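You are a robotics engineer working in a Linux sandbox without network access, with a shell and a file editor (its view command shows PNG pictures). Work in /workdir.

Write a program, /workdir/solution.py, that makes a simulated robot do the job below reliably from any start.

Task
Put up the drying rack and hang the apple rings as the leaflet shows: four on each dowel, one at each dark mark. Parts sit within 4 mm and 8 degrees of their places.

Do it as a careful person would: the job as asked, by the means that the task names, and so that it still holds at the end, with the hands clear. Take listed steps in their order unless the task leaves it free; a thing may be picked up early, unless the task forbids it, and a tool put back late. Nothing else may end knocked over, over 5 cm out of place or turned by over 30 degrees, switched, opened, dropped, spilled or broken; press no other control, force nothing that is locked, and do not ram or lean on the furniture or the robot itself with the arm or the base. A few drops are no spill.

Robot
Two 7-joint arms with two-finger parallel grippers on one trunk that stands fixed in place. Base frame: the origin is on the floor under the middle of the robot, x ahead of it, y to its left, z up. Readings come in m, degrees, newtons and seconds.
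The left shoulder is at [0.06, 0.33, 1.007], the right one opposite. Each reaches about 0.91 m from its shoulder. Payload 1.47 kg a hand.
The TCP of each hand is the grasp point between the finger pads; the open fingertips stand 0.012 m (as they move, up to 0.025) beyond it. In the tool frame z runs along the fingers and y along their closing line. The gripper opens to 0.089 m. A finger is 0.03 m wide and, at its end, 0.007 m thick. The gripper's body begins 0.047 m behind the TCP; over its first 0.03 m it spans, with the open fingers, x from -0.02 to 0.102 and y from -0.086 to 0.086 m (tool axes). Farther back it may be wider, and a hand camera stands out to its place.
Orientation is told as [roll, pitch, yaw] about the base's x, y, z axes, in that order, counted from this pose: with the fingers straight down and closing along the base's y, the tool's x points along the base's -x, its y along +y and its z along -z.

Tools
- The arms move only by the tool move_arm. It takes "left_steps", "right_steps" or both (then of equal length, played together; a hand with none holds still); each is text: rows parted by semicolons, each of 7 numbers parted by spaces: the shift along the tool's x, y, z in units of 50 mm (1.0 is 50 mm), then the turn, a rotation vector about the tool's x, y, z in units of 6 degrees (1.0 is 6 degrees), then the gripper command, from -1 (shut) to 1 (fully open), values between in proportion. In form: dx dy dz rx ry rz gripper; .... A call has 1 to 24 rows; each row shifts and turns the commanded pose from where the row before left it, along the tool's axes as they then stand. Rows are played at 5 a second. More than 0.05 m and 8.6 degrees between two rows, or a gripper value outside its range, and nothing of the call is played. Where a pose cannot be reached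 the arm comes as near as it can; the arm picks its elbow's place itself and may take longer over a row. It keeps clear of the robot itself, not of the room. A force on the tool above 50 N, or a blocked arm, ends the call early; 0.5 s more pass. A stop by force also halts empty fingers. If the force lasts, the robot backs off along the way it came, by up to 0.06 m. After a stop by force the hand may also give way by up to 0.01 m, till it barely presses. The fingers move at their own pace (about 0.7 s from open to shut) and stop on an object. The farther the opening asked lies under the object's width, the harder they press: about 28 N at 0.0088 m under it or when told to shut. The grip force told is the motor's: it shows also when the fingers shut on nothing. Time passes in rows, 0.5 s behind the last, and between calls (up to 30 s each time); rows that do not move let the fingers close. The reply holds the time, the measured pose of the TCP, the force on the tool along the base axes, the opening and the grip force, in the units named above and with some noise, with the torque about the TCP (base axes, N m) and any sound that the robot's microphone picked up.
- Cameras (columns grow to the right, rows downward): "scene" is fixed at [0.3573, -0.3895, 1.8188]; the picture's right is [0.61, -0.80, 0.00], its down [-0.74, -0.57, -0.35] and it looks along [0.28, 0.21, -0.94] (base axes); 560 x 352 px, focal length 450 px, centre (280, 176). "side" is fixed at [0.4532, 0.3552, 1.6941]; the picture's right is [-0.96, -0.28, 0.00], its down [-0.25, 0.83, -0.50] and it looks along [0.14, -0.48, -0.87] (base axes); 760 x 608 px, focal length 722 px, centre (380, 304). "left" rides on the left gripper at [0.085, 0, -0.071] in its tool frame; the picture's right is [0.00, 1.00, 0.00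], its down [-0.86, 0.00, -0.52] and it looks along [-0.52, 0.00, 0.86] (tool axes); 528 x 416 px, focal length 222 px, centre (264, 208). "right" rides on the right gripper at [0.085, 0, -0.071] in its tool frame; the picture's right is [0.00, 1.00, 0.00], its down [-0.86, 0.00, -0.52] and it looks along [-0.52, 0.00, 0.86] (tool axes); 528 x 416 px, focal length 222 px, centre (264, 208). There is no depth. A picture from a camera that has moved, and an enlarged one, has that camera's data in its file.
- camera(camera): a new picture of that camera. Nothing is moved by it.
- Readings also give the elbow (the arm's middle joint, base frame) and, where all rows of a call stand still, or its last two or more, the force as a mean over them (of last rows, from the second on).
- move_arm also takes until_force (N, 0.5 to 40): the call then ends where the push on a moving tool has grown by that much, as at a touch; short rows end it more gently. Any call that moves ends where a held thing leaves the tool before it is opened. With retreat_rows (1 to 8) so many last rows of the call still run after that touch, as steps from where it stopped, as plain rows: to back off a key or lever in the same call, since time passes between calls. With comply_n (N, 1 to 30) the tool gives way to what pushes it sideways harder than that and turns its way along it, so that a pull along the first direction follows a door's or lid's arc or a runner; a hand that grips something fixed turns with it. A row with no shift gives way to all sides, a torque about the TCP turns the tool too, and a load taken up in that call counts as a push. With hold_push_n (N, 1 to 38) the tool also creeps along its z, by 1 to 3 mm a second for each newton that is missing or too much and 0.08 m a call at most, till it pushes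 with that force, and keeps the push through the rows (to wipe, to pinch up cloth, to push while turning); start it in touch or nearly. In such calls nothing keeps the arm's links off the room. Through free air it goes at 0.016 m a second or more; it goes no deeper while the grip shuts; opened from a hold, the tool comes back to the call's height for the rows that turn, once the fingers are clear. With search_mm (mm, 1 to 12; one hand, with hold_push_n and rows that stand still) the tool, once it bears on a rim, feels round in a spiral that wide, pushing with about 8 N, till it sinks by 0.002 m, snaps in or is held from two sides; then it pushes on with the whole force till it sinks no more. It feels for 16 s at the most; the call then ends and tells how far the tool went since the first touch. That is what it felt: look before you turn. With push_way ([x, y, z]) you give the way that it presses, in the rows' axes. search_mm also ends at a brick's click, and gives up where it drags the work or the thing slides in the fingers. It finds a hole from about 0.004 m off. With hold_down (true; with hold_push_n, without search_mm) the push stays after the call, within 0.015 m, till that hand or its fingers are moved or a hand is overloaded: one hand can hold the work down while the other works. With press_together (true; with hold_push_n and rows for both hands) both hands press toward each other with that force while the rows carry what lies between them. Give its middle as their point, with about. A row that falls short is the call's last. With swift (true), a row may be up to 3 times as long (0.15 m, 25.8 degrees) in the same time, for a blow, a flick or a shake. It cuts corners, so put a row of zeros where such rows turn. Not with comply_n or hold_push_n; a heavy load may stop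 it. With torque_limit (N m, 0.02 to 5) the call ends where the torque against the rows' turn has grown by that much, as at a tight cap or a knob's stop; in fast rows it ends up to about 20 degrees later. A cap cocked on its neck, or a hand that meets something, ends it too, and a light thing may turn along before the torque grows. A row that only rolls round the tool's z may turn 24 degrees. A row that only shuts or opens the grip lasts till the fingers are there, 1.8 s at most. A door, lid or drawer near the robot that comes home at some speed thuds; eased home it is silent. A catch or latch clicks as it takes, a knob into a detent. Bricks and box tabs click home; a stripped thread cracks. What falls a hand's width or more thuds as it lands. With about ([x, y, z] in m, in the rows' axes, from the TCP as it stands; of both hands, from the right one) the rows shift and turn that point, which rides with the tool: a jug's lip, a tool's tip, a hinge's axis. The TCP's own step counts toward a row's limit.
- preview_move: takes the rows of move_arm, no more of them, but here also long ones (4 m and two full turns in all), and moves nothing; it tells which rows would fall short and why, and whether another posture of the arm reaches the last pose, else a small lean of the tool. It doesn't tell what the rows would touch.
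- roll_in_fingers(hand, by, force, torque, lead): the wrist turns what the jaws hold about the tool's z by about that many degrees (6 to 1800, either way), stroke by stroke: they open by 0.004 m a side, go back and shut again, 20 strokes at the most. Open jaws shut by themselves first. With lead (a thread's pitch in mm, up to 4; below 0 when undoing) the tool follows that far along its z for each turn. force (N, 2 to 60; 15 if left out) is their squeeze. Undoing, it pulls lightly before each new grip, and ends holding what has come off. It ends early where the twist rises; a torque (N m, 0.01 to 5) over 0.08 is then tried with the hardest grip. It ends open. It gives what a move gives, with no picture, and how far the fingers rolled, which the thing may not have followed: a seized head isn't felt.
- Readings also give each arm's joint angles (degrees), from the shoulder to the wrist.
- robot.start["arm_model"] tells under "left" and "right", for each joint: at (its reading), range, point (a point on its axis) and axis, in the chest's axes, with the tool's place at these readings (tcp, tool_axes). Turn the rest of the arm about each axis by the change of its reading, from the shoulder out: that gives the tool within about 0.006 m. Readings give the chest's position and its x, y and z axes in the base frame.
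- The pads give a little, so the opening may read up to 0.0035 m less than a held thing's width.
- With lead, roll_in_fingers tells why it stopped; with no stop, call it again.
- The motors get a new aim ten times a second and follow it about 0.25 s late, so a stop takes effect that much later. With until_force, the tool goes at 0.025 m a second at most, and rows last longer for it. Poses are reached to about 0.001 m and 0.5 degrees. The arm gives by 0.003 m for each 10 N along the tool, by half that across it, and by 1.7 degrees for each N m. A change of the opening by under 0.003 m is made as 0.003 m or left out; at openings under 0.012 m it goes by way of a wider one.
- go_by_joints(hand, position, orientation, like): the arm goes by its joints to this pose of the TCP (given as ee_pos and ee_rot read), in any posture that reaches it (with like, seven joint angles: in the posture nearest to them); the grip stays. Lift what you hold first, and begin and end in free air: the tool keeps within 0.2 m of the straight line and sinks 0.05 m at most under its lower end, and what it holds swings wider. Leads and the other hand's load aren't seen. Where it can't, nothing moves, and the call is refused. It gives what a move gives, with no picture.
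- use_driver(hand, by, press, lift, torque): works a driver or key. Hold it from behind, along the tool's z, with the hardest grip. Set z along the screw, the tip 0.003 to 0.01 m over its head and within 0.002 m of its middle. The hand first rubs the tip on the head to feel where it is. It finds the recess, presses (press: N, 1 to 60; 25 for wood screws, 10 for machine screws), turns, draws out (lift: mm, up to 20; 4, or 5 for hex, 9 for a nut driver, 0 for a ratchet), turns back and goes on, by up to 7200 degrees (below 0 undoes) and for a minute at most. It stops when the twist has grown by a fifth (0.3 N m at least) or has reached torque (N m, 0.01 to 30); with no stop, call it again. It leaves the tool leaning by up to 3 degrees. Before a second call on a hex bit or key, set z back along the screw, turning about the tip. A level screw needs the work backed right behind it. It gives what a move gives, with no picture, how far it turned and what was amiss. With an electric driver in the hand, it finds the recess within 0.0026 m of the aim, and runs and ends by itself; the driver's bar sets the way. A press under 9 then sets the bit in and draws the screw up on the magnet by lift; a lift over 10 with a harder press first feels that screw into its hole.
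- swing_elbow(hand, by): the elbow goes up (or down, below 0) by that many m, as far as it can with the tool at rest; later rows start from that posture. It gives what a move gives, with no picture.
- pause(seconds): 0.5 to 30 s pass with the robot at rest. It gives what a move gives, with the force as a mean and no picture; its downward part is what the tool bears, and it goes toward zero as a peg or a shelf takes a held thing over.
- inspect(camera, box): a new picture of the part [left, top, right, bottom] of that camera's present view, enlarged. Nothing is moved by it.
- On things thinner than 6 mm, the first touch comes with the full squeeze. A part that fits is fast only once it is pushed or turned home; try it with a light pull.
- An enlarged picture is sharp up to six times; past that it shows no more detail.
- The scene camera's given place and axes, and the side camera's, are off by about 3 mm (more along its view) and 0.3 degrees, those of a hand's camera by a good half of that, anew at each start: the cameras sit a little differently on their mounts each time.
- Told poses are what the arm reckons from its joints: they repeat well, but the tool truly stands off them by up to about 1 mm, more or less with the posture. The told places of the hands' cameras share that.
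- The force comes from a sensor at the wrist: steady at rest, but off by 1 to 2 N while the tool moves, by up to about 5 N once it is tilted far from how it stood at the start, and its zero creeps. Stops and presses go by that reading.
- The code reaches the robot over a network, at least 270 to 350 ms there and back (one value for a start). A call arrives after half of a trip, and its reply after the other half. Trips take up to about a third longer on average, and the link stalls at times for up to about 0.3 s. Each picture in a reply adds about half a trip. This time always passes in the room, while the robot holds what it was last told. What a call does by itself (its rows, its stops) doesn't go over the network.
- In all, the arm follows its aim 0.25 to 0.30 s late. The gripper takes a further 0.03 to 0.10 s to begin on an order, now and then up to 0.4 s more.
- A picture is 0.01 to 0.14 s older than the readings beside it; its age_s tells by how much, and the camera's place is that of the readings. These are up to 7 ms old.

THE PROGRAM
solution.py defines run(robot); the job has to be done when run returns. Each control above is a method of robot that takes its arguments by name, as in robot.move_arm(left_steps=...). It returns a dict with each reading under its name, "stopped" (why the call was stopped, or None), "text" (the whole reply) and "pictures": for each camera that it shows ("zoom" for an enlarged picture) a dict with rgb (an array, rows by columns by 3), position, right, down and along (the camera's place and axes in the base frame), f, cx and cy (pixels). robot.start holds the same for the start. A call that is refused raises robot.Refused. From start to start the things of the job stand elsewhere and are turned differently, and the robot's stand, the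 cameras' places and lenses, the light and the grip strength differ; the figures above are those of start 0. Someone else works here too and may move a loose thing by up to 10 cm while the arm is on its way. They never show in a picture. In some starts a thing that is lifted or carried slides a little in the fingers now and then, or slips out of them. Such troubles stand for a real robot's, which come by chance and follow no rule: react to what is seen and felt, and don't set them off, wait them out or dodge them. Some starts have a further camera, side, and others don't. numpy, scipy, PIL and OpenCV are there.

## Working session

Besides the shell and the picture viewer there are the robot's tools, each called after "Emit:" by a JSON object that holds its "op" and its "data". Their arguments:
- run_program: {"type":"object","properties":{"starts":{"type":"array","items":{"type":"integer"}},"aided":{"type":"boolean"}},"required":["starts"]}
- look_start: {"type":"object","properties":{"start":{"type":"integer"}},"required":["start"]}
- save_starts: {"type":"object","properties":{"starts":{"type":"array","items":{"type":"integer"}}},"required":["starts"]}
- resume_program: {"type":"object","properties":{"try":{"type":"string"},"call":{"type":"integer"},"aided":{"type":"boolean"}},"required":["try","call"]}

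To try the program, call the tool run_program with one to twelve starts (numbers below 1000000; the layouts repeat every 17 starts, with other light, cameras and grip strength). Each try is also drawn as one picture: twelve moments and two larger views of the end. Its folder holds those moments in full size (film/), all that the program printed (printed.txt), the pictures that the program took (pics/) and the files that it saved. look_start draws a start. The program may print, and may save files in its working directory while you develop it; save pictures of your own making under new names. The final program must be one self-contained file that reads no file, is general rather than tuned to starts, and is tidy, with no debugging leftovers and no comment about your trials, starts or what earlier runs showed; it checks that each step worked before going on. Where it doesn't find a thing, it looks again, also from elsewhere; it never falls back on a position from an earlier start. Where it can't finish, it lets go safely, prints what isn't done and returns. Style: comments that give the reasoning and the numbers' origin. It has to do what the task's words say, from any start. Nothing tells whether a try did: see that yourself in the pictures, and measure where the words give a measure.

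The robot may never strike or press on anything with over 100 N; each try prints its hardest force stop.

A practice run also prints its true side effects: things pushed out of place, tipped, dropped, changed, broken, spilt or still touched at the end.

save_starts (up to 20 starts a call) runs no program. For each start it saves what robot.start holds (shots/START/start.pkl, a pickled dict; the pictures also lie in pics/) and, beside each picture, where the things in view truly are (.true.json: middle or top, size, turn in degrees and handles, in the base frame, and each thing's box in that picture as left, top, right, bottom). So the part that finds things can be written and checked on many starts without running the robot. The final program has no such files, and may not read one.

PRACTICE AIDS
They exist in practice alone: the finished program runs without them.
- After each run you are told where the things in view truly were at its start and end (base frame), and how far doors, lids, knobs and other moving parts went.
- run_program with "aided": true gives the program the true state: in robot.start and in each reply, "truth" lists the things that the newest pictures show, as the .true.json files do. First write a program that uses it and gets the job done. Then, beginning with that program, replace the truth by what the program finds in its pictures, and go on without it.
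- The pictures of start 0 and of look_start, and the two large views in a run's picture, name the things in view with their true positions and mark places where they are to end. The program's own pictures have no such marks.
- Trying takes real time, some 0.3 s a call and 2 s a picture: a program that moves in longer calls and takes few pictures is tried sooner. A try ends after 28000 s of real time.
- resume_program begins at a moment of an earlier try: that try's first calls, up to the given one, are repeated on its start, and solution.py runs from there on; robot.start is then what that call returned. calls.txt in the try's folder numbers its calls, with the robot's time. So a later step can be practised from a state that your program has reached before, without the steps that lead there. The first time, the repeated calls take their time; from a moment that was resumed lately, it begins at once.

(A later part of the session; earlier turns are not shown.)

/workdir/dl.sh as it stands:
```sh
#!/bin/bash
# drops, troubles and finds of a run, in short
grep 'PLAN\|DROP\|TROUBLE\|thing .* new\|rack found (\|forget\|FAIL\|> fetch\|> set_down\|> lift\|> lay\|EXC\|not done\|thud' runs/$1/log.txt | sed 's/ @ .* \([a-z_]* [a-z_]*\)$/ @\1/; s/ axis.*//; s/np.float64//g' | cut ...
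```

Emit:
{"op": "run_program", "data": {"starts": [95,96,97,98,99,100,101,102,103,104,105,106]}}

```text
start 95: the program ran to its end; ended at 756 s after 424 calls; force stops 0; side effects: none; picture: runs/032_start95/film.png
truly, at the start (base frame, m): drying rack base middle [0.723, -0.157, 0.76], turned -96.0 degrees; forked post middle [0.534, 0.102, 0.793], turned -56.0 degrees; forked post middle [0.542, 0.028, 0.793], turned -82.0 degrees; forked post middle [0.526, -0.375, 0.793], turned -75.0 degrees; forked post middle [0.572, -0.34, 0.793], turned -106.0 degrees; wooden dowel middle [0.534, -0.146, 0.768], turned -86.0 degrees; apple ring middle [0.661, 0.201, 0.759], turned 105.0 degrees; apple ring middle [0.635, 0.099, 0.76], turned -42.0 degrees; apple ring middle [0.803, 0.207, 0.758], turned 51.0 degrees; apple ring middle [0.784, 0.068, 0.76], turned 174.0 degrees; wooden dowel middle [0.578, -0.142, 0.768], turned -86.0 degrees; apple ring middle [0.638, -0.41, 0.76], turned -19.0 degrees; apple ring middle [0.617, -0.537, 0.76], turned 99.0 degrees; apple ring middle [0.739, -0.405, 0.76], turned -93.0 degrees; apple ring middle [0.767, -0.492, 0.76], turned 2.0 degrees; dowel rest middle [0.556, -0.144, 0.759], turned -86.0 degrees
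truly, at the end (base frame, m): drying rack base middle [0.723, -0.157, 0.76], turned -96.0 degrees; forked post middle [0.695, -0.049, 0.799], turned -95.0 degrees; forked post middle [0.771, -0.056, 0.798], turned -95.0 degrees; forked post middle [0.751, -0.265, 0.798], turned -96.0 degrees; forked post middle [0.675, -0.259, 0.799], turned -95.0 degrees; wooden dowel middle [0.685, -0.153, 0.833], turned -95.0 degrees; apple ring middle [0.766, -0.099, 0.827], turned 173.0 degrees; apple ring middle [0.758, -0.181, 0.827], turned -6.0 degrees; apple ring middle [0.762, -0.14, 0.827], turned 172.0 degrees; apple ring middle [0.754, -0.224, 0.827], turned 174.0 degrees; wooden dowel middle [0.76, -0.162, 0.833], turned -96.0 degrees; apple ring middle [0.688, -0.131, 0.827], turned 174.0 degrees; apple ring middle [0.68, -0.216, 0.827], turned -4.0 degrees; apple ring middle [0.691, -0.091, 0.827], turned 175.0 degrees; apple ring middle [0.683, -0.175, 0.827], turned -6.0 degrees; small blue board middle [0.692, -0.447, 0.753], turned -93.0 degrees
truly, parts that move: white tart box lid flap turns from 90 (shut) to 0 (open) degrees: 0 at the start, 0 to 0 on the way, 0 at the end

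start 96: the program ran to its end; ended at 744 s after 426 calls; force stops 0; side effects: none; picture: runs/032_start96/film.png
truly, at the start (base frame, m): drying rack base middle [0.737, -0.052, 0.76], turned -86.0 degrees; forked post middle [0.562, 0.198, 0.793], turned -51.0 degrees; forked post middle [0.56, 0.14, 0.793], turned -93.0 degrees; forked post middle [0.595, -0.19, 0.793], turned -91.0 degrees; forked post middle [0.533, -0.343, 0.793], turned -121.0 degrees; wooden dowel middle [0.55, -0.019, 0.768], turned -99.0 degrees; apple ring middle [0.66, 0.258, 0.76], turned -94.0 degrees; apple ring middle [0.654, 0.169, 0.76], turned -94.0 degrees; apple ring middle [0.883, 0.264, 0.754], turned -82.0 degrees; apple ring middle [0.747, 0.147, 0.76], turned 151.0 degrees; wooden dowel middle [0.594, -0.026, 0.768], turned -99.0 degrees; apple ring middle [0.639, -0.261, 0.76], turned -147.0 degrees; apple ring middle [0.634, -0.431, 0.754], turned -60.0 degrees; apple ring middle [0.754, -0.24, 0.76], turned 68.0 degrees; apple ring middle [0.777, -0.375, 0.76], turned 83.0 degrees; white tart box right back ear middle [0.562, 0.708, 0.751], turned to 0.0 degrees (shut 90.0, open 0.0)
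truly, at the end (base frame, m): drying rack base middle [0.737, -0.052, 0.76], turned -86.0 degrees; forked post middle [0.692, 0.05, 0.798], turned -86.0 degrees; forked post middle [0.768, 0.055, 0.798], turned -86.0 degrees; forked post middle [0.781, -0.155, 0.798], turned -87.0 degrees; forked post middle [0.705, -0.159, 0.798], turned -86.0 degrees; wooden dowel middle [0.699, -0.055, 0.833], turned -86.0 degrees; apple ring middle [0.773, -0.03, 0.827], turned 4.0 degrees; apple ring middle [0.777, -0.071, 0.827], turned -1.0 degrees; apple ring middle [0.77, 0.012, 0.827], turned 6.0 degrees; apple ring middle [0.779, -0.113, 0.827], turned -176.0 degrees; wooden dowel middle [0.775, -0.05, 0.833], turned -86.0 degrees; apple ring middle [0.698, -0.033, 0.827], turned -179.0 degrees; apple ring middle [0.703, -0.116, 0.827], turned 6.0 degrees; apple ring middle [0.695, 0.008, 0.827], turned 3.0 degrees; apple ring middle [0.7, -0.074, 0.827], turned 4.0 degrees; small blue board middle [0.702, 0.211, 0.753], turned -94.0 degrees
truly, parts that move: white tart box right back ear turns from 90 (shut) to 0 (open) degrees: 0 at the start, 0 to 0 on the way, 0 at the end

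start 97: the program ran to its end; ended at 752 s after 440 calls; force stops 0; side effects: none; picture: runs/032_start97/film.png
truly, at the start (base frame, m): drying rack base middle [0.725, -0.156, 0.76], turned -100.0 degrees; forked post middle [0.568, 0.111, 0.793], turned -82.0 degrees; forked post middle [0.54, 0.058, 0.793], turned -95.0 degrees; forked post middle [0.571, -0.296, 0.793], turned -80.0 degrees; forked post middle [0.559, -0.367, 0.793], turned -109.0 degrees; wooden dowel middle [0.55, -0.138, 0.768], turned -92.0 degrees; apple ring middle [0.646, 0.215, 0.76], turned 101.0 degrees; apple ring middle [0.64, 0.127, 0.76], turned 69.0 degrees; apple ring middle [0.809, 0.177, 0.76], turned 43.0 degrees; apple ring middle [0.733, 0.073, 0.76], turned -109.0 degrees; wooden dowel middle [0.594, -0.139, 0.768], turned -92.0 degrees; apple ring middle [0.649, -0.426, 0.76], turned -143.0 degrees; apple ring middle [0.612, -0.516, 0.759], turned 155.0 degrees; apple ring middle [0.905, -0.399, 0.754], turned 115.0 degrees; apple ring middle [0.735, -0.547, 0.758], turned 88.0 degrees; dowel rest middle [0.572, -0.139, 0.759], turned -92.0 degrees
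truly, at the end (base frame, m): drying rack base middle [0.725, -0.156, 0.76], turned -100.0 degrees; forked post middle [0.705, -0.046, 0.798], turned -100.0 degrees; forked post middle [0.78, -0.058, 0.798], turned -100.0 degrees; forked post middle [0.744, -0.266, 0.798], turned -100.0 degrees; forked post middle [0.67, -0.253, 0.798], turned -100.0 degrees; wooden dowel middle [0.687, -0.15, 0.833], turned -100.0 degrees; apple ring middle [0.772, -0.1, 0.827], turned 170.0 degrees; apple ring middle [0.766, -0.143, 0.827], turned 170.0 degrees; apple ring middle [0.758, -0.183, 0.827], turned 168.0 degrees; apple ring middle [0.752, -0.226, 0.827], turned -10.0 degrees; wooden dowel middle [0.762, -0.163, 0.833], turned -100.0 degrees; apple ring middle [0.698, -0.088, 0.827], turned 171.0 degrees; apple ring middle [0.69, -0.129, 0.827], turned 170.0 degrees; apple ring middle [0.676, -0.212, 0.827], turned -8.0 degrees; apple ring middle [0.683, -0.171, 0.827], turned -10.0 degrees; small blue board middle [0.708, -0.433, 0.753], turned -95.0 degrees
truly, parts that move: white tart box lid flap turns from 90 (shut) to 0 (open) degrees: 0 at the start, 0 to 0 on the way, 0 at the end

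start 98: the program ran to its end; ended at 766 s after 459 calls; force stops 0; side effects: none; picture: runs/032_start98/film.png
truly, at the start (base frame, m): drying rack base middle [0.716, -0.06, 0.76], turned -87.0 degrees; forked post middle [0.532, 0.208, 0.793], turned -71.0 degrees; forked post middle [0.529, 0.147, 0.793], turned -96.0 degrees; forked post middle [0.592, -0.179, 0.793], turned -100.0 degrees; forked post middle [0.55, -0.332, 0.793], turned -97.0 degrees; wooden dowel middle [0.535, -0.024, 0.768], turned -91.0 degrees; apple ring middle [0.66, 0.274, 0.76], turned -101.0 degrees; apple ring middle [0.668, 0.166, 0.76], turned -124.0 degrees; apple ring middle [0.764, 0.247, 0.76], turned -106.0 degrees; apple ring middle [0.753, 0.134, 0.76], turned -127.0 degrees; wooden dowel middle [0.579, -0.025, 0.768], turned -91.0 degrees; apple ring middle [0.633, -0.244, 0.76], turned -11.0 degrees; apple ring middle [0.634, -0.422, 0.754], turned -30.0 degrees; apple ring middle [0.783, -0.326, 0.76], turned 169.0 degrees; apple ring middle [0.773, -0.454, 0.754], turned -69.0 degrees; small blue board middle [0.717, -0.3, 0.753], turned -90.0 degrees
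truly, at the end (base frame, m): drying rack base middle [0.717, -0.06, 0.76], turned -87.0 degrees; forked post middle [0.674, 0.044, 0.798], turned -87.0 degrees; forked post middle [0.751, 0.047, 0.798], turned -87.0 degrees; forked post middle [0.76, -0.163, 0.798], turned -87.0 degrees; forked post middle [0.684, -0.166, 0.798], turned -88.0 degrees; wooden dowel middle [0.679, -0.061, 0.833], turned -87.0 degrees; apple ring middle [0.753, 0.004, 0.827], turned 2.0 degrees; apple ring middle [0.758, -0.122, 0.827], turned 2.0 degrees; apple ring middle [0.755, -0.038, 0.827], turned 4.0 degrees; apple ring middle [0.756, -0.079, 0.827], turned 4.0 degrees; wooden dowel middle [0.755, -0.06, 0.833], turned -88.0 degrees; apple ring middle [0.678, -0.04, 0.827], turned -176.0 degrees; apple ring middle [0.683, -0.123, 0.827], turned -177.0 degrees; apple ring middle [0.676, 0.003, 0.827], turned 3.0 degrees; apple ring middle [0.68, -0.081, 0.827], turned -177.0 degrees; small blue board middle [0.709, 0.217, 0.753], turned -106.0 degrees

start 99: the program ran to its end; ended at 730 s after 440 calls; force stops 0; side effects: none; picture: runs/032_start99/film.png
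truly, at the start (base frame, m): drying rack base middle [0.745, -0.007, 0.76], turned -89.0 degrees; forked post middle [0.546, 0.312, 0.793], turned -109.0 degrees; forked post middle [0.567, 0.242, 0.793], turned -53.0 degrees; forked post middle [0.588, -0.205, 0.793], turned -53.0 degrees; forked post middle [0.558, -0.289, 0.793], turned -68.0 degrees; wooden dowel middle [0.561, 0.006, 0.768], turned -86.0 degrees; apple ring middle [0.612, 0.364, 0.76], turned -172.0 degrees; apple ring middle [0.657, 0.219, 0.76], turned 1.0 degrees; apple ring middle [0.766, 0.327, 0.76], turned 44.0 degrees; apple ring middle [0.765, 0.223, 0.76], turned 104.0 degrees; wooden dowel middle [0.604, 0.009, 0.768], turned -86.0 degrees; apple ring middle [0.69, -0.211, 0.76], turned -99.0 degrees; apple ring middle [0.676, -0.299, 0.76], turned -99.0 degrees; apple ring middle [0.778, -0.225, 0.76], turned -99.0 degrees; apple ring middle [0.775, -0.381, 0.758], turned 112.0 degrees; dowel rest middle [0.582, 0.008, 0.759], turned -86.0 degrees
truly, at the end (base frame, m): drying rack base middle [0.745, -0.007, 0.76], turned -89.0 degrees; forked post middle [0.706, 0.097, 0.798], turned -89.0 degrees; forked post middle [0.782, 0.098, 0.798], turned -89.0 degrees; forked post middle [0.784, -0.112, 0.798], turned -89.0 degrees; forked post middle [0.708, -0.114, 0.799], turned -89.0 degrees; wooden dowel middle [0.707, -0.009, 0.833], turned -89.0 degrees; apple ring middle [0.781, 0.055, 0.827], turned 1.0 degrees; apple ring middle [0.783, -0.03, 0.827], turned 0.0 degrees; apple ring middle [0.782, 0.014, 0.827], turned 180.0 degrees; apple ring middle [0.783, -0.07, 0.827], turned 178.0 degrees; wooden dowel middle [0.782, -0.008, 0.833], turned -89.0 degrees; apple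 ring middle [0.706, 0.013, 0.827], turned -179.0 degrees; apple ring middle [0.707, -0.03, 0.827], turned -179.0 degrees; apple ring middle [0.706, 0.054, 0.827], turned -179.0 degrees; apple ring middle [0.707, -0.071, 0.827], turned 1.0 degrees; small blue board middle [0.694, 0.293, 0.753], turned -90.0 degrees

start 100: the program ran to its end; ended at 773 s after 456 calls; force stops 0; side effects: none; picture: runs/032_start100/film.png
truly, at the start (base frame, m): drying rack base middle [0.725, -0.144, 0.76], turned -82.0 degrees; forked post middle [0.571, 0.112, 0.793], turned -69.0 degrees; forked post middle [0.523, 0.043, 0.793], turned -83.0 degrees; forked post middle [0.563, -0.372, 0.793], turned -113.0 degrees; forked post middle [0.555, -0.287, 0.793], turned -99.0 degrees; wooden dowel middle [0.537, -0.121, 0.768], turned -90.0 degrees; apple ring middle [0.658, 0.192, 0.76], turned -58.0 degrees; apple ring middle [0.649, 0.077, 0.76], turned -91.0 degrees; apple ring middle [0.852, 0.191, 0.754], turned 85.0 degrees; apple ring middle [0.745, 0.067, 0.76], turned -2.0 degrees; wooden dowel middle [0.581, -0.121, 0.768], turned -90.0 degrees; apple ring middle [0.658, -0.404, 0.76], turned -1.0 degrees; apple ring middle [0.696, -0.571, 0.754], turned 26.0 degrees; apple ring middle [0.78, -0.351, 0.76], turned -75.0 degrees; apple ring middle [0.869, -0.449, 0.754], turned -71.0 degrees; dowel rest middle [0.559, -0.121, 0.759], turned -90.0 degrees
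truly, at the end (base frame, m): drying rack base middle [0.725, -0.144, 0.76], turned -82.0 degrees; forked post middle [0.672, -0.045, 0.798], turned -82.0 degrees; forked post middle [0.747, -0.034, 0.798], turned -82.0 degrees; forked post middle [0.702, -0.253, 0.798], turned -82.0 degrees; forked post middle [0.778, -0.242, 0.798], turned -81.0 degrees; wooden dowel middle [0.687, -0.149, 0.833], turned -82.0 degrees; apple ring middle [0.76, -0.117, 0.827], turned 8.0 degrees; apple ring middle [0.771, -0.2, 0.827], turned 8.0 degrees; apple ring middle [0.754, -0.076, 0.827], turned -172.0 degrees; apple ring middle [0.766, -0.158, 0.827], turned 9.0 degrees; wooden dowel middle [0.762, -0.137, 0.833], turned -82.0 degrees; apple ring middle [0.684, -0.128, 0.827], turned 8.0 degrees; apple ring middle [0.696, -0.211, 0.827], turned 8.0 degrees; apple ring middle [0.678, -0.086, 0.827], turned -171.0 degrees; apple ring middle [0.689, -0.169, 0.827], turned -171.0 degrees; small blue board middle [0.694, 0.121, 0.753], turned -91.0 degrees
truly, parts that move: white tart box lid flap turns from 90 (shut) to 0 (open) degrees: 0 at the start, 0 to 0 on the way, 0 at the end

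start 101: the program ran to its end; ended at 854 s after 507 calls; force stops 0; side effects: none; picture: runs/032_start101/film.png
truly, at the start (base frame, m): drying rack base middle [0.718, -0.15, 0.76], turned -90.0 degrees; forked post middle [0.534, 0.143, 0.793], turned -107.0 degrees; forked post middle [0.526, 0.052, 0.793], turned -110.0 degrees; forked post middle [0.536, -0.363, 0.793], turned -105.0 degrees; forked post middle [0.547, -0.439, 0.793], turned -76.0 degrees; wooden dowel middle [0.549, -0.171, 0.768], turned -90.0 degrees; apple ring middle [0.628, 0.191, 0.76], turned 11.0 degrees; apple ring middle [0.651, 0.09, 0.76], turned -100.0 degrees; apple ring middle [0.768, 0.222, 0.758], turned -42.0 degrees; apple ring middle [0.738, 0.074, 0.76], turned -100.0 degrees; wooden dowel middle [0.593, -0.171, 0.768], turned -90.0 degrees; apple ring middle [0.651, -0.384, 0.76], turned -85.0 degrees; apple ring middle [0.656, -0.5, 0.76], turned -156.0 degrees; apple ring middle [0.755, -0.366, 0.76], turned 41.0 degrees; apple ring middle [0.878, -0.369, 0.754], turned 92.0 degrees; small blue board middle [0.702, 0.126, 0.753], turned -100.0 degrees
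truly, at the end (base frame, m): drying rack base middle [0.719, -0.149, 0.76], turned -90.0 degrees; forked post middle [0.681, -0.044, 0.798], turned -90.0 degrees; forked post middle [0.756, -0.044, 0.798], turned -90.0 degrees; forked post middle [0.758, -0.254, 0.798], turned -90.0 degrees; forked post middle [0.682, -0.255, 0.799], turned -90.0 degrees; wooden dowel middle [0.682, -0.149, 0.833], turned -90.0 degrees; apple ring middle [0.757, -0.128, 0.827], turned 180.0 degrees; apple ring middle [0.758, -0.17, 0.827], turned 1.0 degrees; apple ring middle [0.757, -0.088, 0.827], turned 0.0 degrees; apple ring middle [0.757, -0.213, 0.827], turned 0.0 degrees; wooden dowel middle [0.757, -0.149, 0.833], turned -90.0 degrees; apple ring middle [0.681, -0.128, 0.827], turned -180.0 degrees; apple ring middle [0.683, -0.211, 0.827], turned -180.0 degrees; apple ring middle [0.682, -0.086, 0.827], turned 1.0 degrees; apple ring middle [0.681, -0.17, 0.827], turned 0.0 degrees; small blue board middle [0.701, -0.425, 0.753], turned -84.0 degrees
truly, parts that move: white tart box lid flap turns from 90 (shut) to 0 (open) degrees: 0 at the start, 0 to 0 on the way, 0 at the end

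start 102: the program ran to its end; ended at 1020 s after 588 calls; force stops 0; side effects: none; picture: runs/032_start102/film.png
truly, at the start (base frame, m): drying rack base middle [0.724, -0.151, 0.76], turned -91.0 degrees; forked post middle [0.556, 0.164, 0.793], turned -115.0 degrees; forked post middle [0.563, 0.091, 0.793], turned -80.0 degrees; forked post middle [0.573, -0.338, 0.793], turned -98.0 degrees; forked post middle [0.554, -0.383, 0.793], turned -68.0 degrees; wooden dowel middle [0.564, -0.121, 0.768], turned -87.0 degrees; apple ring middle [0.646, 0.199, 0.76], turned -86.0 degrees; apple ring middle [0.643, 0.067, 0.76], turned -61.0 degrees; apple ring middle [0.814, 0.162, 0.758], turned -103.0 degrees; apple ring middle [0.756, 0.072, 0.76], turned -90.0 degrees; wooden dowel middle [0.608, -0.119, 0.768], turned -87.0 degrees; apple ring middle [0.644, -0.404, 0.76], turned -86.0 degrees; apple ring middle [0.627, -0.545, 0.759], turned 53.0 degrees; apple ring middle [0.75, -0.375, 0.76], turned 108.0 degrees; apple ring middle [0.731, -0.515, 0.76], turned 143.0 degrees; dowel rest middle [0.586, -0.12, 0.759], turned -87.0 degrees
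truly, at the end (base frame, m): drying rack base middle [0.721, -0.16, 0.76], turned -90.0 degrees; forked post middle [0.683, -0.055, 0.798], turned -90.0 degrees; forked post middle [0.759, -0.055, 0.798], turned -90.0 degrees; forked post middle [0.683, -0.265, 0.798], turned -90.0 degrees; forked post middle [0.76, -0.264, 0.798], turned -90.0 degrees; wooden dowel middle [0.684, -0.159, 0.833], turned -90.0 degrees; apple ring middle [0.759, -0.097, 0.827], turned 1.0 degrees; apple ring middle [0.759, -0.181, 0.827], turned 0.0 degrees; apple ring middle [0.76, -0.138, 0.827], turned 0.0 degrees; apple ring middle [0.76, -0.223, 0.827], turned 0.0 degrees; wooden dowel middle [0.76, -0.159, 0.833], turned -90.0 degrees; apple ring middle [0.683, -0.137, 0.827], turned -180.0 degrees; apple ring middle [0.684, -0.223, 0.827], turned 0.0 degrees; apple ring middle [0.683, -0.098, 0.827], turned 0.0 degrees; apple ring middle [0.683, -0.179, 0.827], turned 0.0 degrees; small blue board middle [0.692, -0.446, 0.753], turned -86.0 degrees
truly, parts that move: white tart box lid flap turns from 90 (shut) to 0 (open) degrees: 0 at the start, 0 to 0 on the way, 0 at the end
  463 TROUBLE the right arm fell short @ step work_on_row settle check_reached
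  478 TROUBLE the right arm fell short @ travel go_low move check_reached

start 103: the program ran to its end; ended at 791 s after 463 calls; force stops 0; side effects: none; picture: runs/032_start103/film.png
truly, at the start (base frame, m): drying rack base middle [0.723, -0.055, 0.76], turned -90.0 degrees; forked post middle [0.531, 0.135, 0.793], turned -66.0 degrees; forked post middle [0.538, 0.079, 0.793], turned -108.0 degrees; forked post middle [0.566, -0.262, 0.793], turned -93.0 degrees; forked post middle [0.531, -0.286, 0.793], turned -77.0 degrees; wooden dowel middle [0.548, -0.075, 0.768], turned -97.0 degrees; apple ring middle [0.665, 0.306, 0.759], turned 99.0 degrees; apple ring middle [0.657, 0.178, 0.76], turned 82.0 degrees; apple ring middle [0.925, 0.257, 0.754], turned -155.0 degrees; apple ring middle [0.76, 0.144, 0.76], turned -101.0 degrees; wooden dowel middle [0.592, -0.08, 0.768], turned -97.0 degrees; apple ring middle [0.649, -0.289, 0.76], turned -41.0 degrees; apple ring middle [0.636, -0.39, 0.76], turned -70.0 degrees; apple ring middle [0.764, -0.294, 0.76], turned -92.0 degrees; apple ring middle [0.788, -0.372, 0.76], turned 9.0 degrees; dowel rest middle [0.569, -0.077, 0.759], turned -97.0 degrees
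truly, at the end (base frame, m): drying rack base middle [0.723, -0.055, 0.76], turned -90.0 degrees; forked post middle [0.684, 0.05, 0.798], turned -90.0 degrees; forked post middle [0.76, 0.051, 0.798], turned -90.0 degrees; forked post middle [0.686, -0.16, 0.798], turned -90.0 degrees; forked post middle [0.761, -0.16, 0.798], turned -90.0 degrees; wooden dowel middle [0.685, -0.055, 0.833], turned -90.0 degrees; apple ring middle [0.761, -0.034, 0.827], turned -179.0 degrees; apple ring middle [0.762, -0.075, 0.827], turned -180.0 degrees; apple ring middle [0.76, 0.009, 0.827], turned 1.0 degrees; apple ring middle [0.762, -0.118, 0.827], turned 0.0 degrees; wooden dowel middle [0.761, -0.055, 0.833], turned -89.0 degrees; apple ring middle [0.685, -0.033, 0.827], turned 179.0 degrees; apple ring middle [0.685, -0.118, 0.827], turned 180.0 degrees; apple ring middle [0.685, 0.008, 0.827], turned 178.0 degrees; apple ring middle [0.684, -0.075, 0.827], turned -1.0 degrees; small blue board middle [0.707, 0.2, 0.753], turned -99.0 degrees

start 104: the program ran to its end; ended at 764 s after 445 calls; force stops 0; side effects: none; picture: runs/032_start104/film.png
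truly, at the start (base frame, m): drying rack base middle [0.716, -0.035, 0.76], turned -91.0 degrees; forked post middle [0.548, 0.199, 0.793], turned -58.0 degrees; forked post middle [0.542, 0.156, 0.793], turned -70.0 degrees; forked post middle [0.536, -0.186, 0.793], turned -94.0 degrees; forked post middle [0.536, -0.281, 0.793], turned -72.0 degrees; wooden dowel middle [0.555, -0.005, 0.768], turned -90.0 degrees; apple ring middle [0.638, 0.297, 0.76], turned -56.0 degrees; apple ring middle [0.66, 0.203, 0.76], turned -97.0 degrees; apple ring middle [0.823, 0.266, 0.758], turned 98.0 degrees; apple ring middle [0.748, 0.192, 0.76], turned -97.0 degrees; wooden dowel middle [0.599, -0.004, 0.768], turned -90.0 degrees; apple ring middle [0.663, -0.272, 0.76], turned -72.0 degrees; apple ring middle [0.645, -0.386, 0.76], turned -80.0 degrees; apple ring middle [0.774, -0.278, 0.76], turned -65.0 degrees; apple ring middle [0.75, -0.415, 0.76], turned -164.0 degrees; dowel rest middle [0.577, -0.004, 0.759], turned -90.0 degrees
truly, at the end (base frame, m): drying rack base middle [0.716, -0.036, 0.76], turned -91.0 degrees; forked post middle [0.755, 0.069, 0.798], turned -91.0 degrees; forked post middle [0.679, 0.07, 0.798], turned -91.0 degrees; forked post middle [0.752, -0.141, 0.798], turned -91.0 degrees; forked post middle [0.677, -0.14, 0.798], turned -90.0 degrees; wooden dowel middle [0.677, -0.036, 0.833], turned -90.0 degrees; apple ring middle [0.755, 0.025, 0.827], turned -3.0 degrees; apple ring middle [0.754, -0.059, 0.827], turned -1.0 degrees; apple ring middle [0.755, -0.016, 0.827], turned 179.0 degrees; apple ring middle [0.754, -0.1, 0.827], turned -1.0 degrees; wooden dowel middle [0.754, -0.037, 0.833], turned -91.0 degrees; apple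 ring middle [0.677, 0.029, 0.827], turned 179.0 degrees; apple ring middle [0.678, -0.056, 0.827], turned 180.0 degrees; apple ring middle [0.678, -0.015, 0.827], turned 180.0 degrees; apple ring middle [0.676, -0.099, 0.827], turned -180.0 degrees; small blue board middle [0.71, -0.338, 0.753], turned -83.0 degrees

start 105: the program ran to its end; ended at 754 s after 450 calls; force stops 0; side effects: none; picture: runs/032_start105/film.png
truly, at the start (base frame, m): drying rack base middle [0.727, -0.106, 0.76], turned -84.0 degrees; forked post middle [0.523, 0.082, 0.793], turned -80.0 degrees; forked post middle [0.575, 0.064, 0.793], turned -61.0 degrees; forked post middle [0.584, -0.323, 0.793], turned -107.0 degrees; forked post middle [0.564, -0.267, 0.793], turned -125.0 degrees; wooden dowel middle [0.556, -0.104, 0.768], turned -96.0 degrees; apple ring middle [0.654, 0.207, 0.76], turned -79.0 degrees; apple ring middle [0.65, 0.117, 0.76], turned 84.0 degrees; apple ring middle [0.781, 0.267, 0.76], turned 29.0 degrees; apple ring middle [0.758, 0.136, 0.76], turned -79.0 degrees; wooden dowel middle [0.6, -0.108, 0.768], turned -96.0 degrees; apple ring middle [0.655, -0.334, 0.76], turned -53.0 degrees; apple ring middle [0.705, -0.432, 0.76], turned -164.0 degrees; apple ring middle [0.755, -0.302, 0.76], turned -89.0 degrees; apple ring middle [0.916, -0.425, 0.754], turned -8.0 degrees; dowel rest middle [0.577, -0.106, 0.759], turned -96.0 degrees
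truly, at the end (base frame, m): drying rack base middle [0.727, -0.106, 0.76], turned -84.0 degrees; forked post middle [0.753, 0.003, 0.798], turned -83.0 degrees; forked post middle [0.678, -0.006, 0.798], turned -84.0 degrees; forked post middle [0.701, -0.215, 0.798], turned -84.0 degrees; forked post middle [0.777, -0.206, 0.798], turned -83.0 degrees; wooden dowel middle [0.689, -0.111, 0.833], turned -84.0 degrees; apple ring middle [0.762, -0.082, 0.827], turned 7.0 degrees; apple ring middle [0.773, -0.165, 0.827], turned -173.0 degrees; apple ring middle [0.758, -0.041, 0.827], turned -173.0 degrees; apple ring middle [0.768, -0.122, 0.827], turned 7.0 degrees; wooden dowel middle [0.765, -0.103, 0.833], turned -83.0 degrees; apple ring middle [0.687, -0.089, 0.827], turned -173.0 degrees; apple ring middle [0.691, -0.131, 0.827], turned -173.0 degrees; apple ring middle [0.682, -0.048, 0.827], turned -173.0 degrees; apple ring middle [0.697, -0.173, 0.827], turned 8.0 degrees; small blue board middle [0.706, 0.172, 0.753], turned -79.0 degrees

start 106: the program ran to its end; ended at 1000 s after 582 calls; force stops 0; side effects: none; picture: runs/032_start106/film.png
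truly, at the start (base frame, m): drying rack base middle [0.722, -0.052, 0.76], turned -88.0 degrees; forked post middle [0.551, 0.205, 0.793], turned -111.0 degrees; forked post middle [0.55, 0.164, 0.793], turned -82.0 degrees; forked post middle [0.542, -0.241, 0.793], turned -60.0 degrees; forked post middle [0.578, -0.337, 0.793], turned -108.0 degrees; wooden dowel middle [0.55, -0.037, 0.768], turned -89.0 degrees; apple ring middle [0.645, 0.326, 0.76], turned 79.0 degrees; apple ring middle [0.649, 0.201, 0.76], turned -103.0 degrees; apple ring middle [0.757, 0.294, 0.76], turned 20.0 degrees; apple ring middle [0.738, 0.156, 0.76], turned 86.0 degrees; wooden dowel middle [0.594, -0.036, 0.768], turned -89.0 degrees; apple ring middle [0.657, -0.249, 0.76], turned -87.0 degrees; apple ring middle [0.598, -0.437, 0.754], turned -22.0 degrees; apple ring middle [0.746, -0.244, 0.76], turned -87.0 degrees; apple ring middle [0.827, -0.406, 0.754], turned -21.0 degrees; white tart box right lid wing middle [0.572, 0.606, 0.751], turned to 0.0 degrees (shut 90.0, open 0.0)
truly, at the end (base frame, m): drying rack base middle [0.722, -0.052, 0.76], turned -88.0 degrees; forked post middle [0.681, 0.052, 0.798], turned -88.0 degrees; forked post middle [0.757, 0.054, 0.798], turned -88.0 degrees; forked post middle [0.763, -0.156, 0.798], turned -88.0 degrees; forked post middle [0.687, -0.158, 0.798], turned -88.0 degrees; wooden dowel middle [0.683, -0.052, 0.833], turned -88.0 degrees; apple ring middle [0.758, 0.013, 0.827], turned -179.0 degrees; apple ring middle [0.76, -0.071, 0.827], turned 0.0 degrees; apple ring middle [0.76, -0.028, 0.827], turned -179.0 degrees; apple ring middle [0.762, -0.112, 0.827], turned -179.0 degrees; wooden dowel middle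 [0.76, -0.05, 0.833], turned -89.0 degrees; apple ring middle [0.683, -0.073, 0.827], turned -178.0 degrees; apple ring middle [0.731, -0.265, 0.785], turned -174.0 degrees; apple ring middle [0.682, -0.031, 0.827], turned -178.0 degrees; apple ring middle [0.684, -0.114, 0.827], turned -178.0 degrees; small blue board middle [0.703, 0.234, 0.753], turned -103.0 degrees
truly, parts that move: white tart box right lid wing turns from 90 (shut) to 0 (open) degrees: 0 at the start, 0 to 0 on the way, 0 at the end
  311 TROUBLE a hand lost what it held @ travel go_low move check
  710 TROUBLE a hand lost what it held @ travel go_low move check
not done: the near dowel lacks rings
```

```bash
cd /workdir; ls runs/032_start96 runs/032_start96/film | head -30 | tr '\n' ' '; echo; grep -h "errors" runs/032_start96/log.txt | cut -c1-120; echo; W=140 ./dl.sh 032_start106 40; echo; grep -v "  m[0-9]" runs/032_start102/log.txt | awk '$1>=395 && $1<=560' | cut -c1-150 | head -50
```

```text
runs/032_start96: calls.txt film film.png fits.pkl log.txt pics printed.txt solution.py stock.pkl  runs/032_start96/film: 00_0s.png 01_40s.png 02_63s.png 03_97s.png 04_123s.png 05_176s.png 06_222s.png 07_314s.png 08_393s.png 09_542s.png 10_635s.png 11_744s.png 
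  440   errors 1 [1.2] [1.2 1.8 2.1 1.4] [0.6 3.8 0.4 2.9] 1
  440   errors 1 [1.2] [1.2 1.8 2.1 1.4] [0.6 3.8 0.4 2.9] 1
  470   errors 1 [0.0] [-0.2 0.4 -0.9 -0.1] [0.4 4.0 0.5 2.9] 0
  733   errors -1 [0.1] [1.3 1.3 0.6 0.2] [0.6 0.6 1.6 0.1] 0
  739   errors 1 [-0.1] [-0.5 -0.0 -1.2 -0.4] [0.2 4.2 0.8 3.0] 0
  739   errors -1 [-0.1] [1.4 1.3 0.6 0.2] [0.6 0.4 1.7 0.1] 0

  311 TROUBLE a hand lost what it held @move check
  312   forget ('Ring', '[750.3 89.3 873.4]') recover
  326     thing Ring new [808.2 164.0 754.5] z [0.0 -0.0 1.0]
  407 > lay right 1
  710 TROUBLE a hand lost what it held @move check
  711   forget ('Ring', '[727.3 -262.1 806.3]') recover
  780 > lay left -1
not done: the near dowel lacks rings

  408 > take_ring left 0.063
  421   guarded True went [-1.2 0.4 -21.9] left [0.8 0.0 -0.3] dF [0.0 -0.1 0.1] T [-16.0 9.0 -25.0]
  422   grasp True 0.0555 3.8 J [12.0 42.0 -0.0 133.0 -3.0 -52.0 0.0]
  427 > thread left 1 0.063
  449 > lay right 1
  463 TROUBLE the right arm fell short @ step work_on_row settle check_reached
  463 > recover
  464 > survey list
  475   stock 2 5 missing [] gone []
  478 TROUBLE the right arm fell short @ travel go_low move check_reached
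  478 > recover
  480 > survey list
  488   stock 3 5 missing [] gone []
  491 > lay right 1
  507   guarded True went [0.2 0.9 -11.7] left [0.3 -0.3 -0.2] dF [0.3 0.1 0.5] T [-14.0 18.0 3.0]
  510 > true_row right 1
  510 > shift_dowel right 1 0
  521   guarded True went [-0.5 25.9 -1.1] left [0.3 -0.5 0.7] dF [-0.3 0.9 -1.0] T [-4.0 6.0 -9.0]
  524   grasp True 0.0081 27.6 J [-10.0 54.0 -2.0 105.0 -40.0 -55.0 -67.0]
  532   guarded True went [0.6 -0.8 -3.0] left [-0.2 0.1 -0.2] dF [-0.1 0.4 0.7] T [-1.0 18.0 0.0]
  535   errors 1 [0.7] [-6.5 -1.9 -1.1 -1.7] [10.9 0.1 6.6 1.2] 4
  535   errors 1 [0.7] [-6.5 -1.9 -1.1 -1.7] [10.9 0.1 6.6 1.2] 4
  535 > move_hung_ring left Dowel Ring ndarray
  548   guarded True went [24.8 0.0 -43.4] left [0.2 -0.2 0.4] dF [0.4 -0.4 0.3] T [-10.0 5.0 -4.0]
  551   grasp True 0.0085 19.4 J [38.0 64.0 -5.0 46.0 -18.0 48.0 46.0]
  560 > move_hung_ring left Dowel Ring ndarray
```

```bash
cd /workdir && ls runs/032_start106 && cat runs/032_start106/printed.txt | tail -40
```

```text
calls.txt
film
film.png
fits.pkl
log.txt
pics
printed.txt
solution.py
stock.pkl
  311 TROUBLE a hand lost what it held @ travel go_low move check
  710 TROUBLE a hand lost what it held @ travel go_low move check
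not done: the near dowel lacks rings
```

```bash
cd /workdir && cat src/d_find.py
```

```text
# ---------------------------------------------------------------- finding things from scratch

# Tints as (log R/G, log G/B), counted from the table's: neither shade nor a colour cast changes them.
TINTS = {'table': [(0, 0), (0.06, -0.04)], 'mat': [(-0.13, -0.25)], 'grey': [(0.2, -0.14)],
         'apple': [(0.26, 0), (0.6, 0.05), (0.9, 0.1)], 'light wood': [(0.33, 0.13), (0.35, 0.21)], 'dark wood': [(0.48, 0.27)]}
TABLE_TINT = (-0.19, 0.15)          # in white light

# The plan of the table: cells of 2 mm, over all that the arms reach.
CELL, GRID_FROM, GRID_CELLS = 0.002, np.array([0.4, -0.8]), np.array([330, 750])


def stuffs(picture):
    """For each stuff, how much each pixel looks like it (0 to 1)."""
    tint = -np.diff(np.log(picture.rgb + 4))
    table = np.array(TABLE_TINT, np.float32)
    for radius in (0.1, 0.06, 0.04):
        near = norm(tint - table) < radius
        table = tint[near].mean(0) if near.any() else table
    like = {name: np.exp(-0.5 * (np.min([norm(tint - table - t) for t in tints], 0) / 0.06) ** 2) + 1e-30
            for name, tints in TINTS.items()}
    total = sum(like.values())
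    return {name: (value / total).astype(np.float32) for name, value in like.items()}


def unhidden(picture, blocks, margin):
    """1 for the pixels that lie so many pixels or more beside all the blocks."""
    mask = np.ones(picture.rgb.shape[:2], np.float32)
    for block in blocks:
        points = block.skin(0.02)
        uv = picture.pixel(points[picture.depth(points) > 0.005])
        if len(uv) > 2:
            cv2.fillConvexPoly(mask, cv2.convexHull(uv.astype(np.int32)), 0)
    return cv2.erode(mask, np.ones((2 * margin + 1,) * 2))


class Survey:
    """Pictures from several places, laid over one another in the plan.

    A point inside a part has the part's tint in all of them; a point beside or above it does not.
    What the known blocks of a stuff cover does not count, lest they be found a second time.
    """

    def __init__(self, pictures, known):
        self.pictures = pictures
        self.masks = [unhidden(p, p.hands, 4) for p in pictures]
        self.stuffs = [{name: like * unhidden(p, known[name], 2) for name, like in stuffs(p).items()} for p in pictures]
        for like in self.stuffs if known[Base.stuff] else ():
            like[Post.stuff] += like[Base.stuff]        # beside the base, that is light wood in the shade
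        self.layers = {}

    def views(self, stuff, z):
        """Each picture's plan of a stuff at a height, and which cells of it that picture shows."""
        for picture, mask, like in zip(self.pictures, self.masks, self.stuffs):
            lens = np.array([[picture.f, 0, picture.centre[0]], [0, picture.f, picture.centre[1]], [0, 0, 1]])
            to_pixel = lens @ picture.axes @ np.column_stack([CELL * Y, CELL * X, np.r_[GRID_FROM, z] - picture.eye])
            plan = cv2.warpPerspective(np.dstack([like[stuff] * mask, mask]), to_pixel, GRID_CELLS[::-1],
                                       flags=cv2.INTER_LINEAR | cv2.WARP_INVERSE_MAP)
            yield plan[..., 0], plan[..., 1]

    def layer(self, stuff, z):
        """The share of the pictures that show the stuff, for each cell at a height."""
        key = stuff, round(z / CELL)
        if key not in self.layers:
            like, seen = np.sum(list(self.views(stuff, key[1] * CELL)), 0)
            self.layers[key] = like / (seen + 0.2)
        return self.layers[key]

    def bare(self):
        """The cells in which some picture shows the table or a mat."""
        bare = np.max([a[0] + b[0] for a, b in zip(self.views('table', TABLE), self.views('mat', TABLE))], 0) > 0.6
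        return cv2.morphologyEx(bare.astype(np.uint8), cv2.MORPH_OPEN, np.ones((5, 5)))

    def likeness(self, part):
        """For each cell: how much more of the part's stuff is inside it than round it, were it there."""
        size = np.abs(part.pose.R) @ part.half
        ticks = [CELL * np.arange(-n, n + 1) for n in (size[:2] / CELL).astype(int) + 5]
        cells = np.stack(np.meshgrid(*ticks, 0, indexing='ij'), -1)[:, :, 0]
        heights = part.pose.p[2] - np.arange(0.001 - size[2], size[2], 2 * part.half.min())
        out = np.array([part.block().distance(cells + z * Z) for z in heights])
        inside, halo = out < 0, (out > 0.002) & (out < 0.008)
        kernels = (inside / max(1, inside.sum()) - halo / halo.sum()).astype(np.float32)
        return sum(cv2.filter2D(self.layer(part.stuff, z), -1, k, borderType=cv2.BORDER_CONSTANT)
                   for z, k in zip(heights, kernels))

    def guesses(self, kind, ways, allowed):
        """The likely poses for a kind of part, the likeliest first. A part has a likeness of 0.43
        or more; other things of its tint stay under 0.35."""
        ways = list(resting(kind, *ways))
        best, which = np.zeros(GRID_CELLS, np.float32), np.zeros(GRID_CELLS, int)
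        for i, way in enumerate(ways):
            likeness = self.likeness(kind(way)) * allowed
            which[likeness > best] = i
            best = np.maximum(best, likeness)
        peaks = np.argwhere((best > 0.36) & (best == cv2.dilate(best, np.ones((9, 9)))))
        for cell in sorted(peaks, key=lambda cell: -best[tuple(cell)])[:20]:
            yield ways[which[tuple(cell)]].shifted(np.r_[GRID_FROM + CELL * cell, 0])
```

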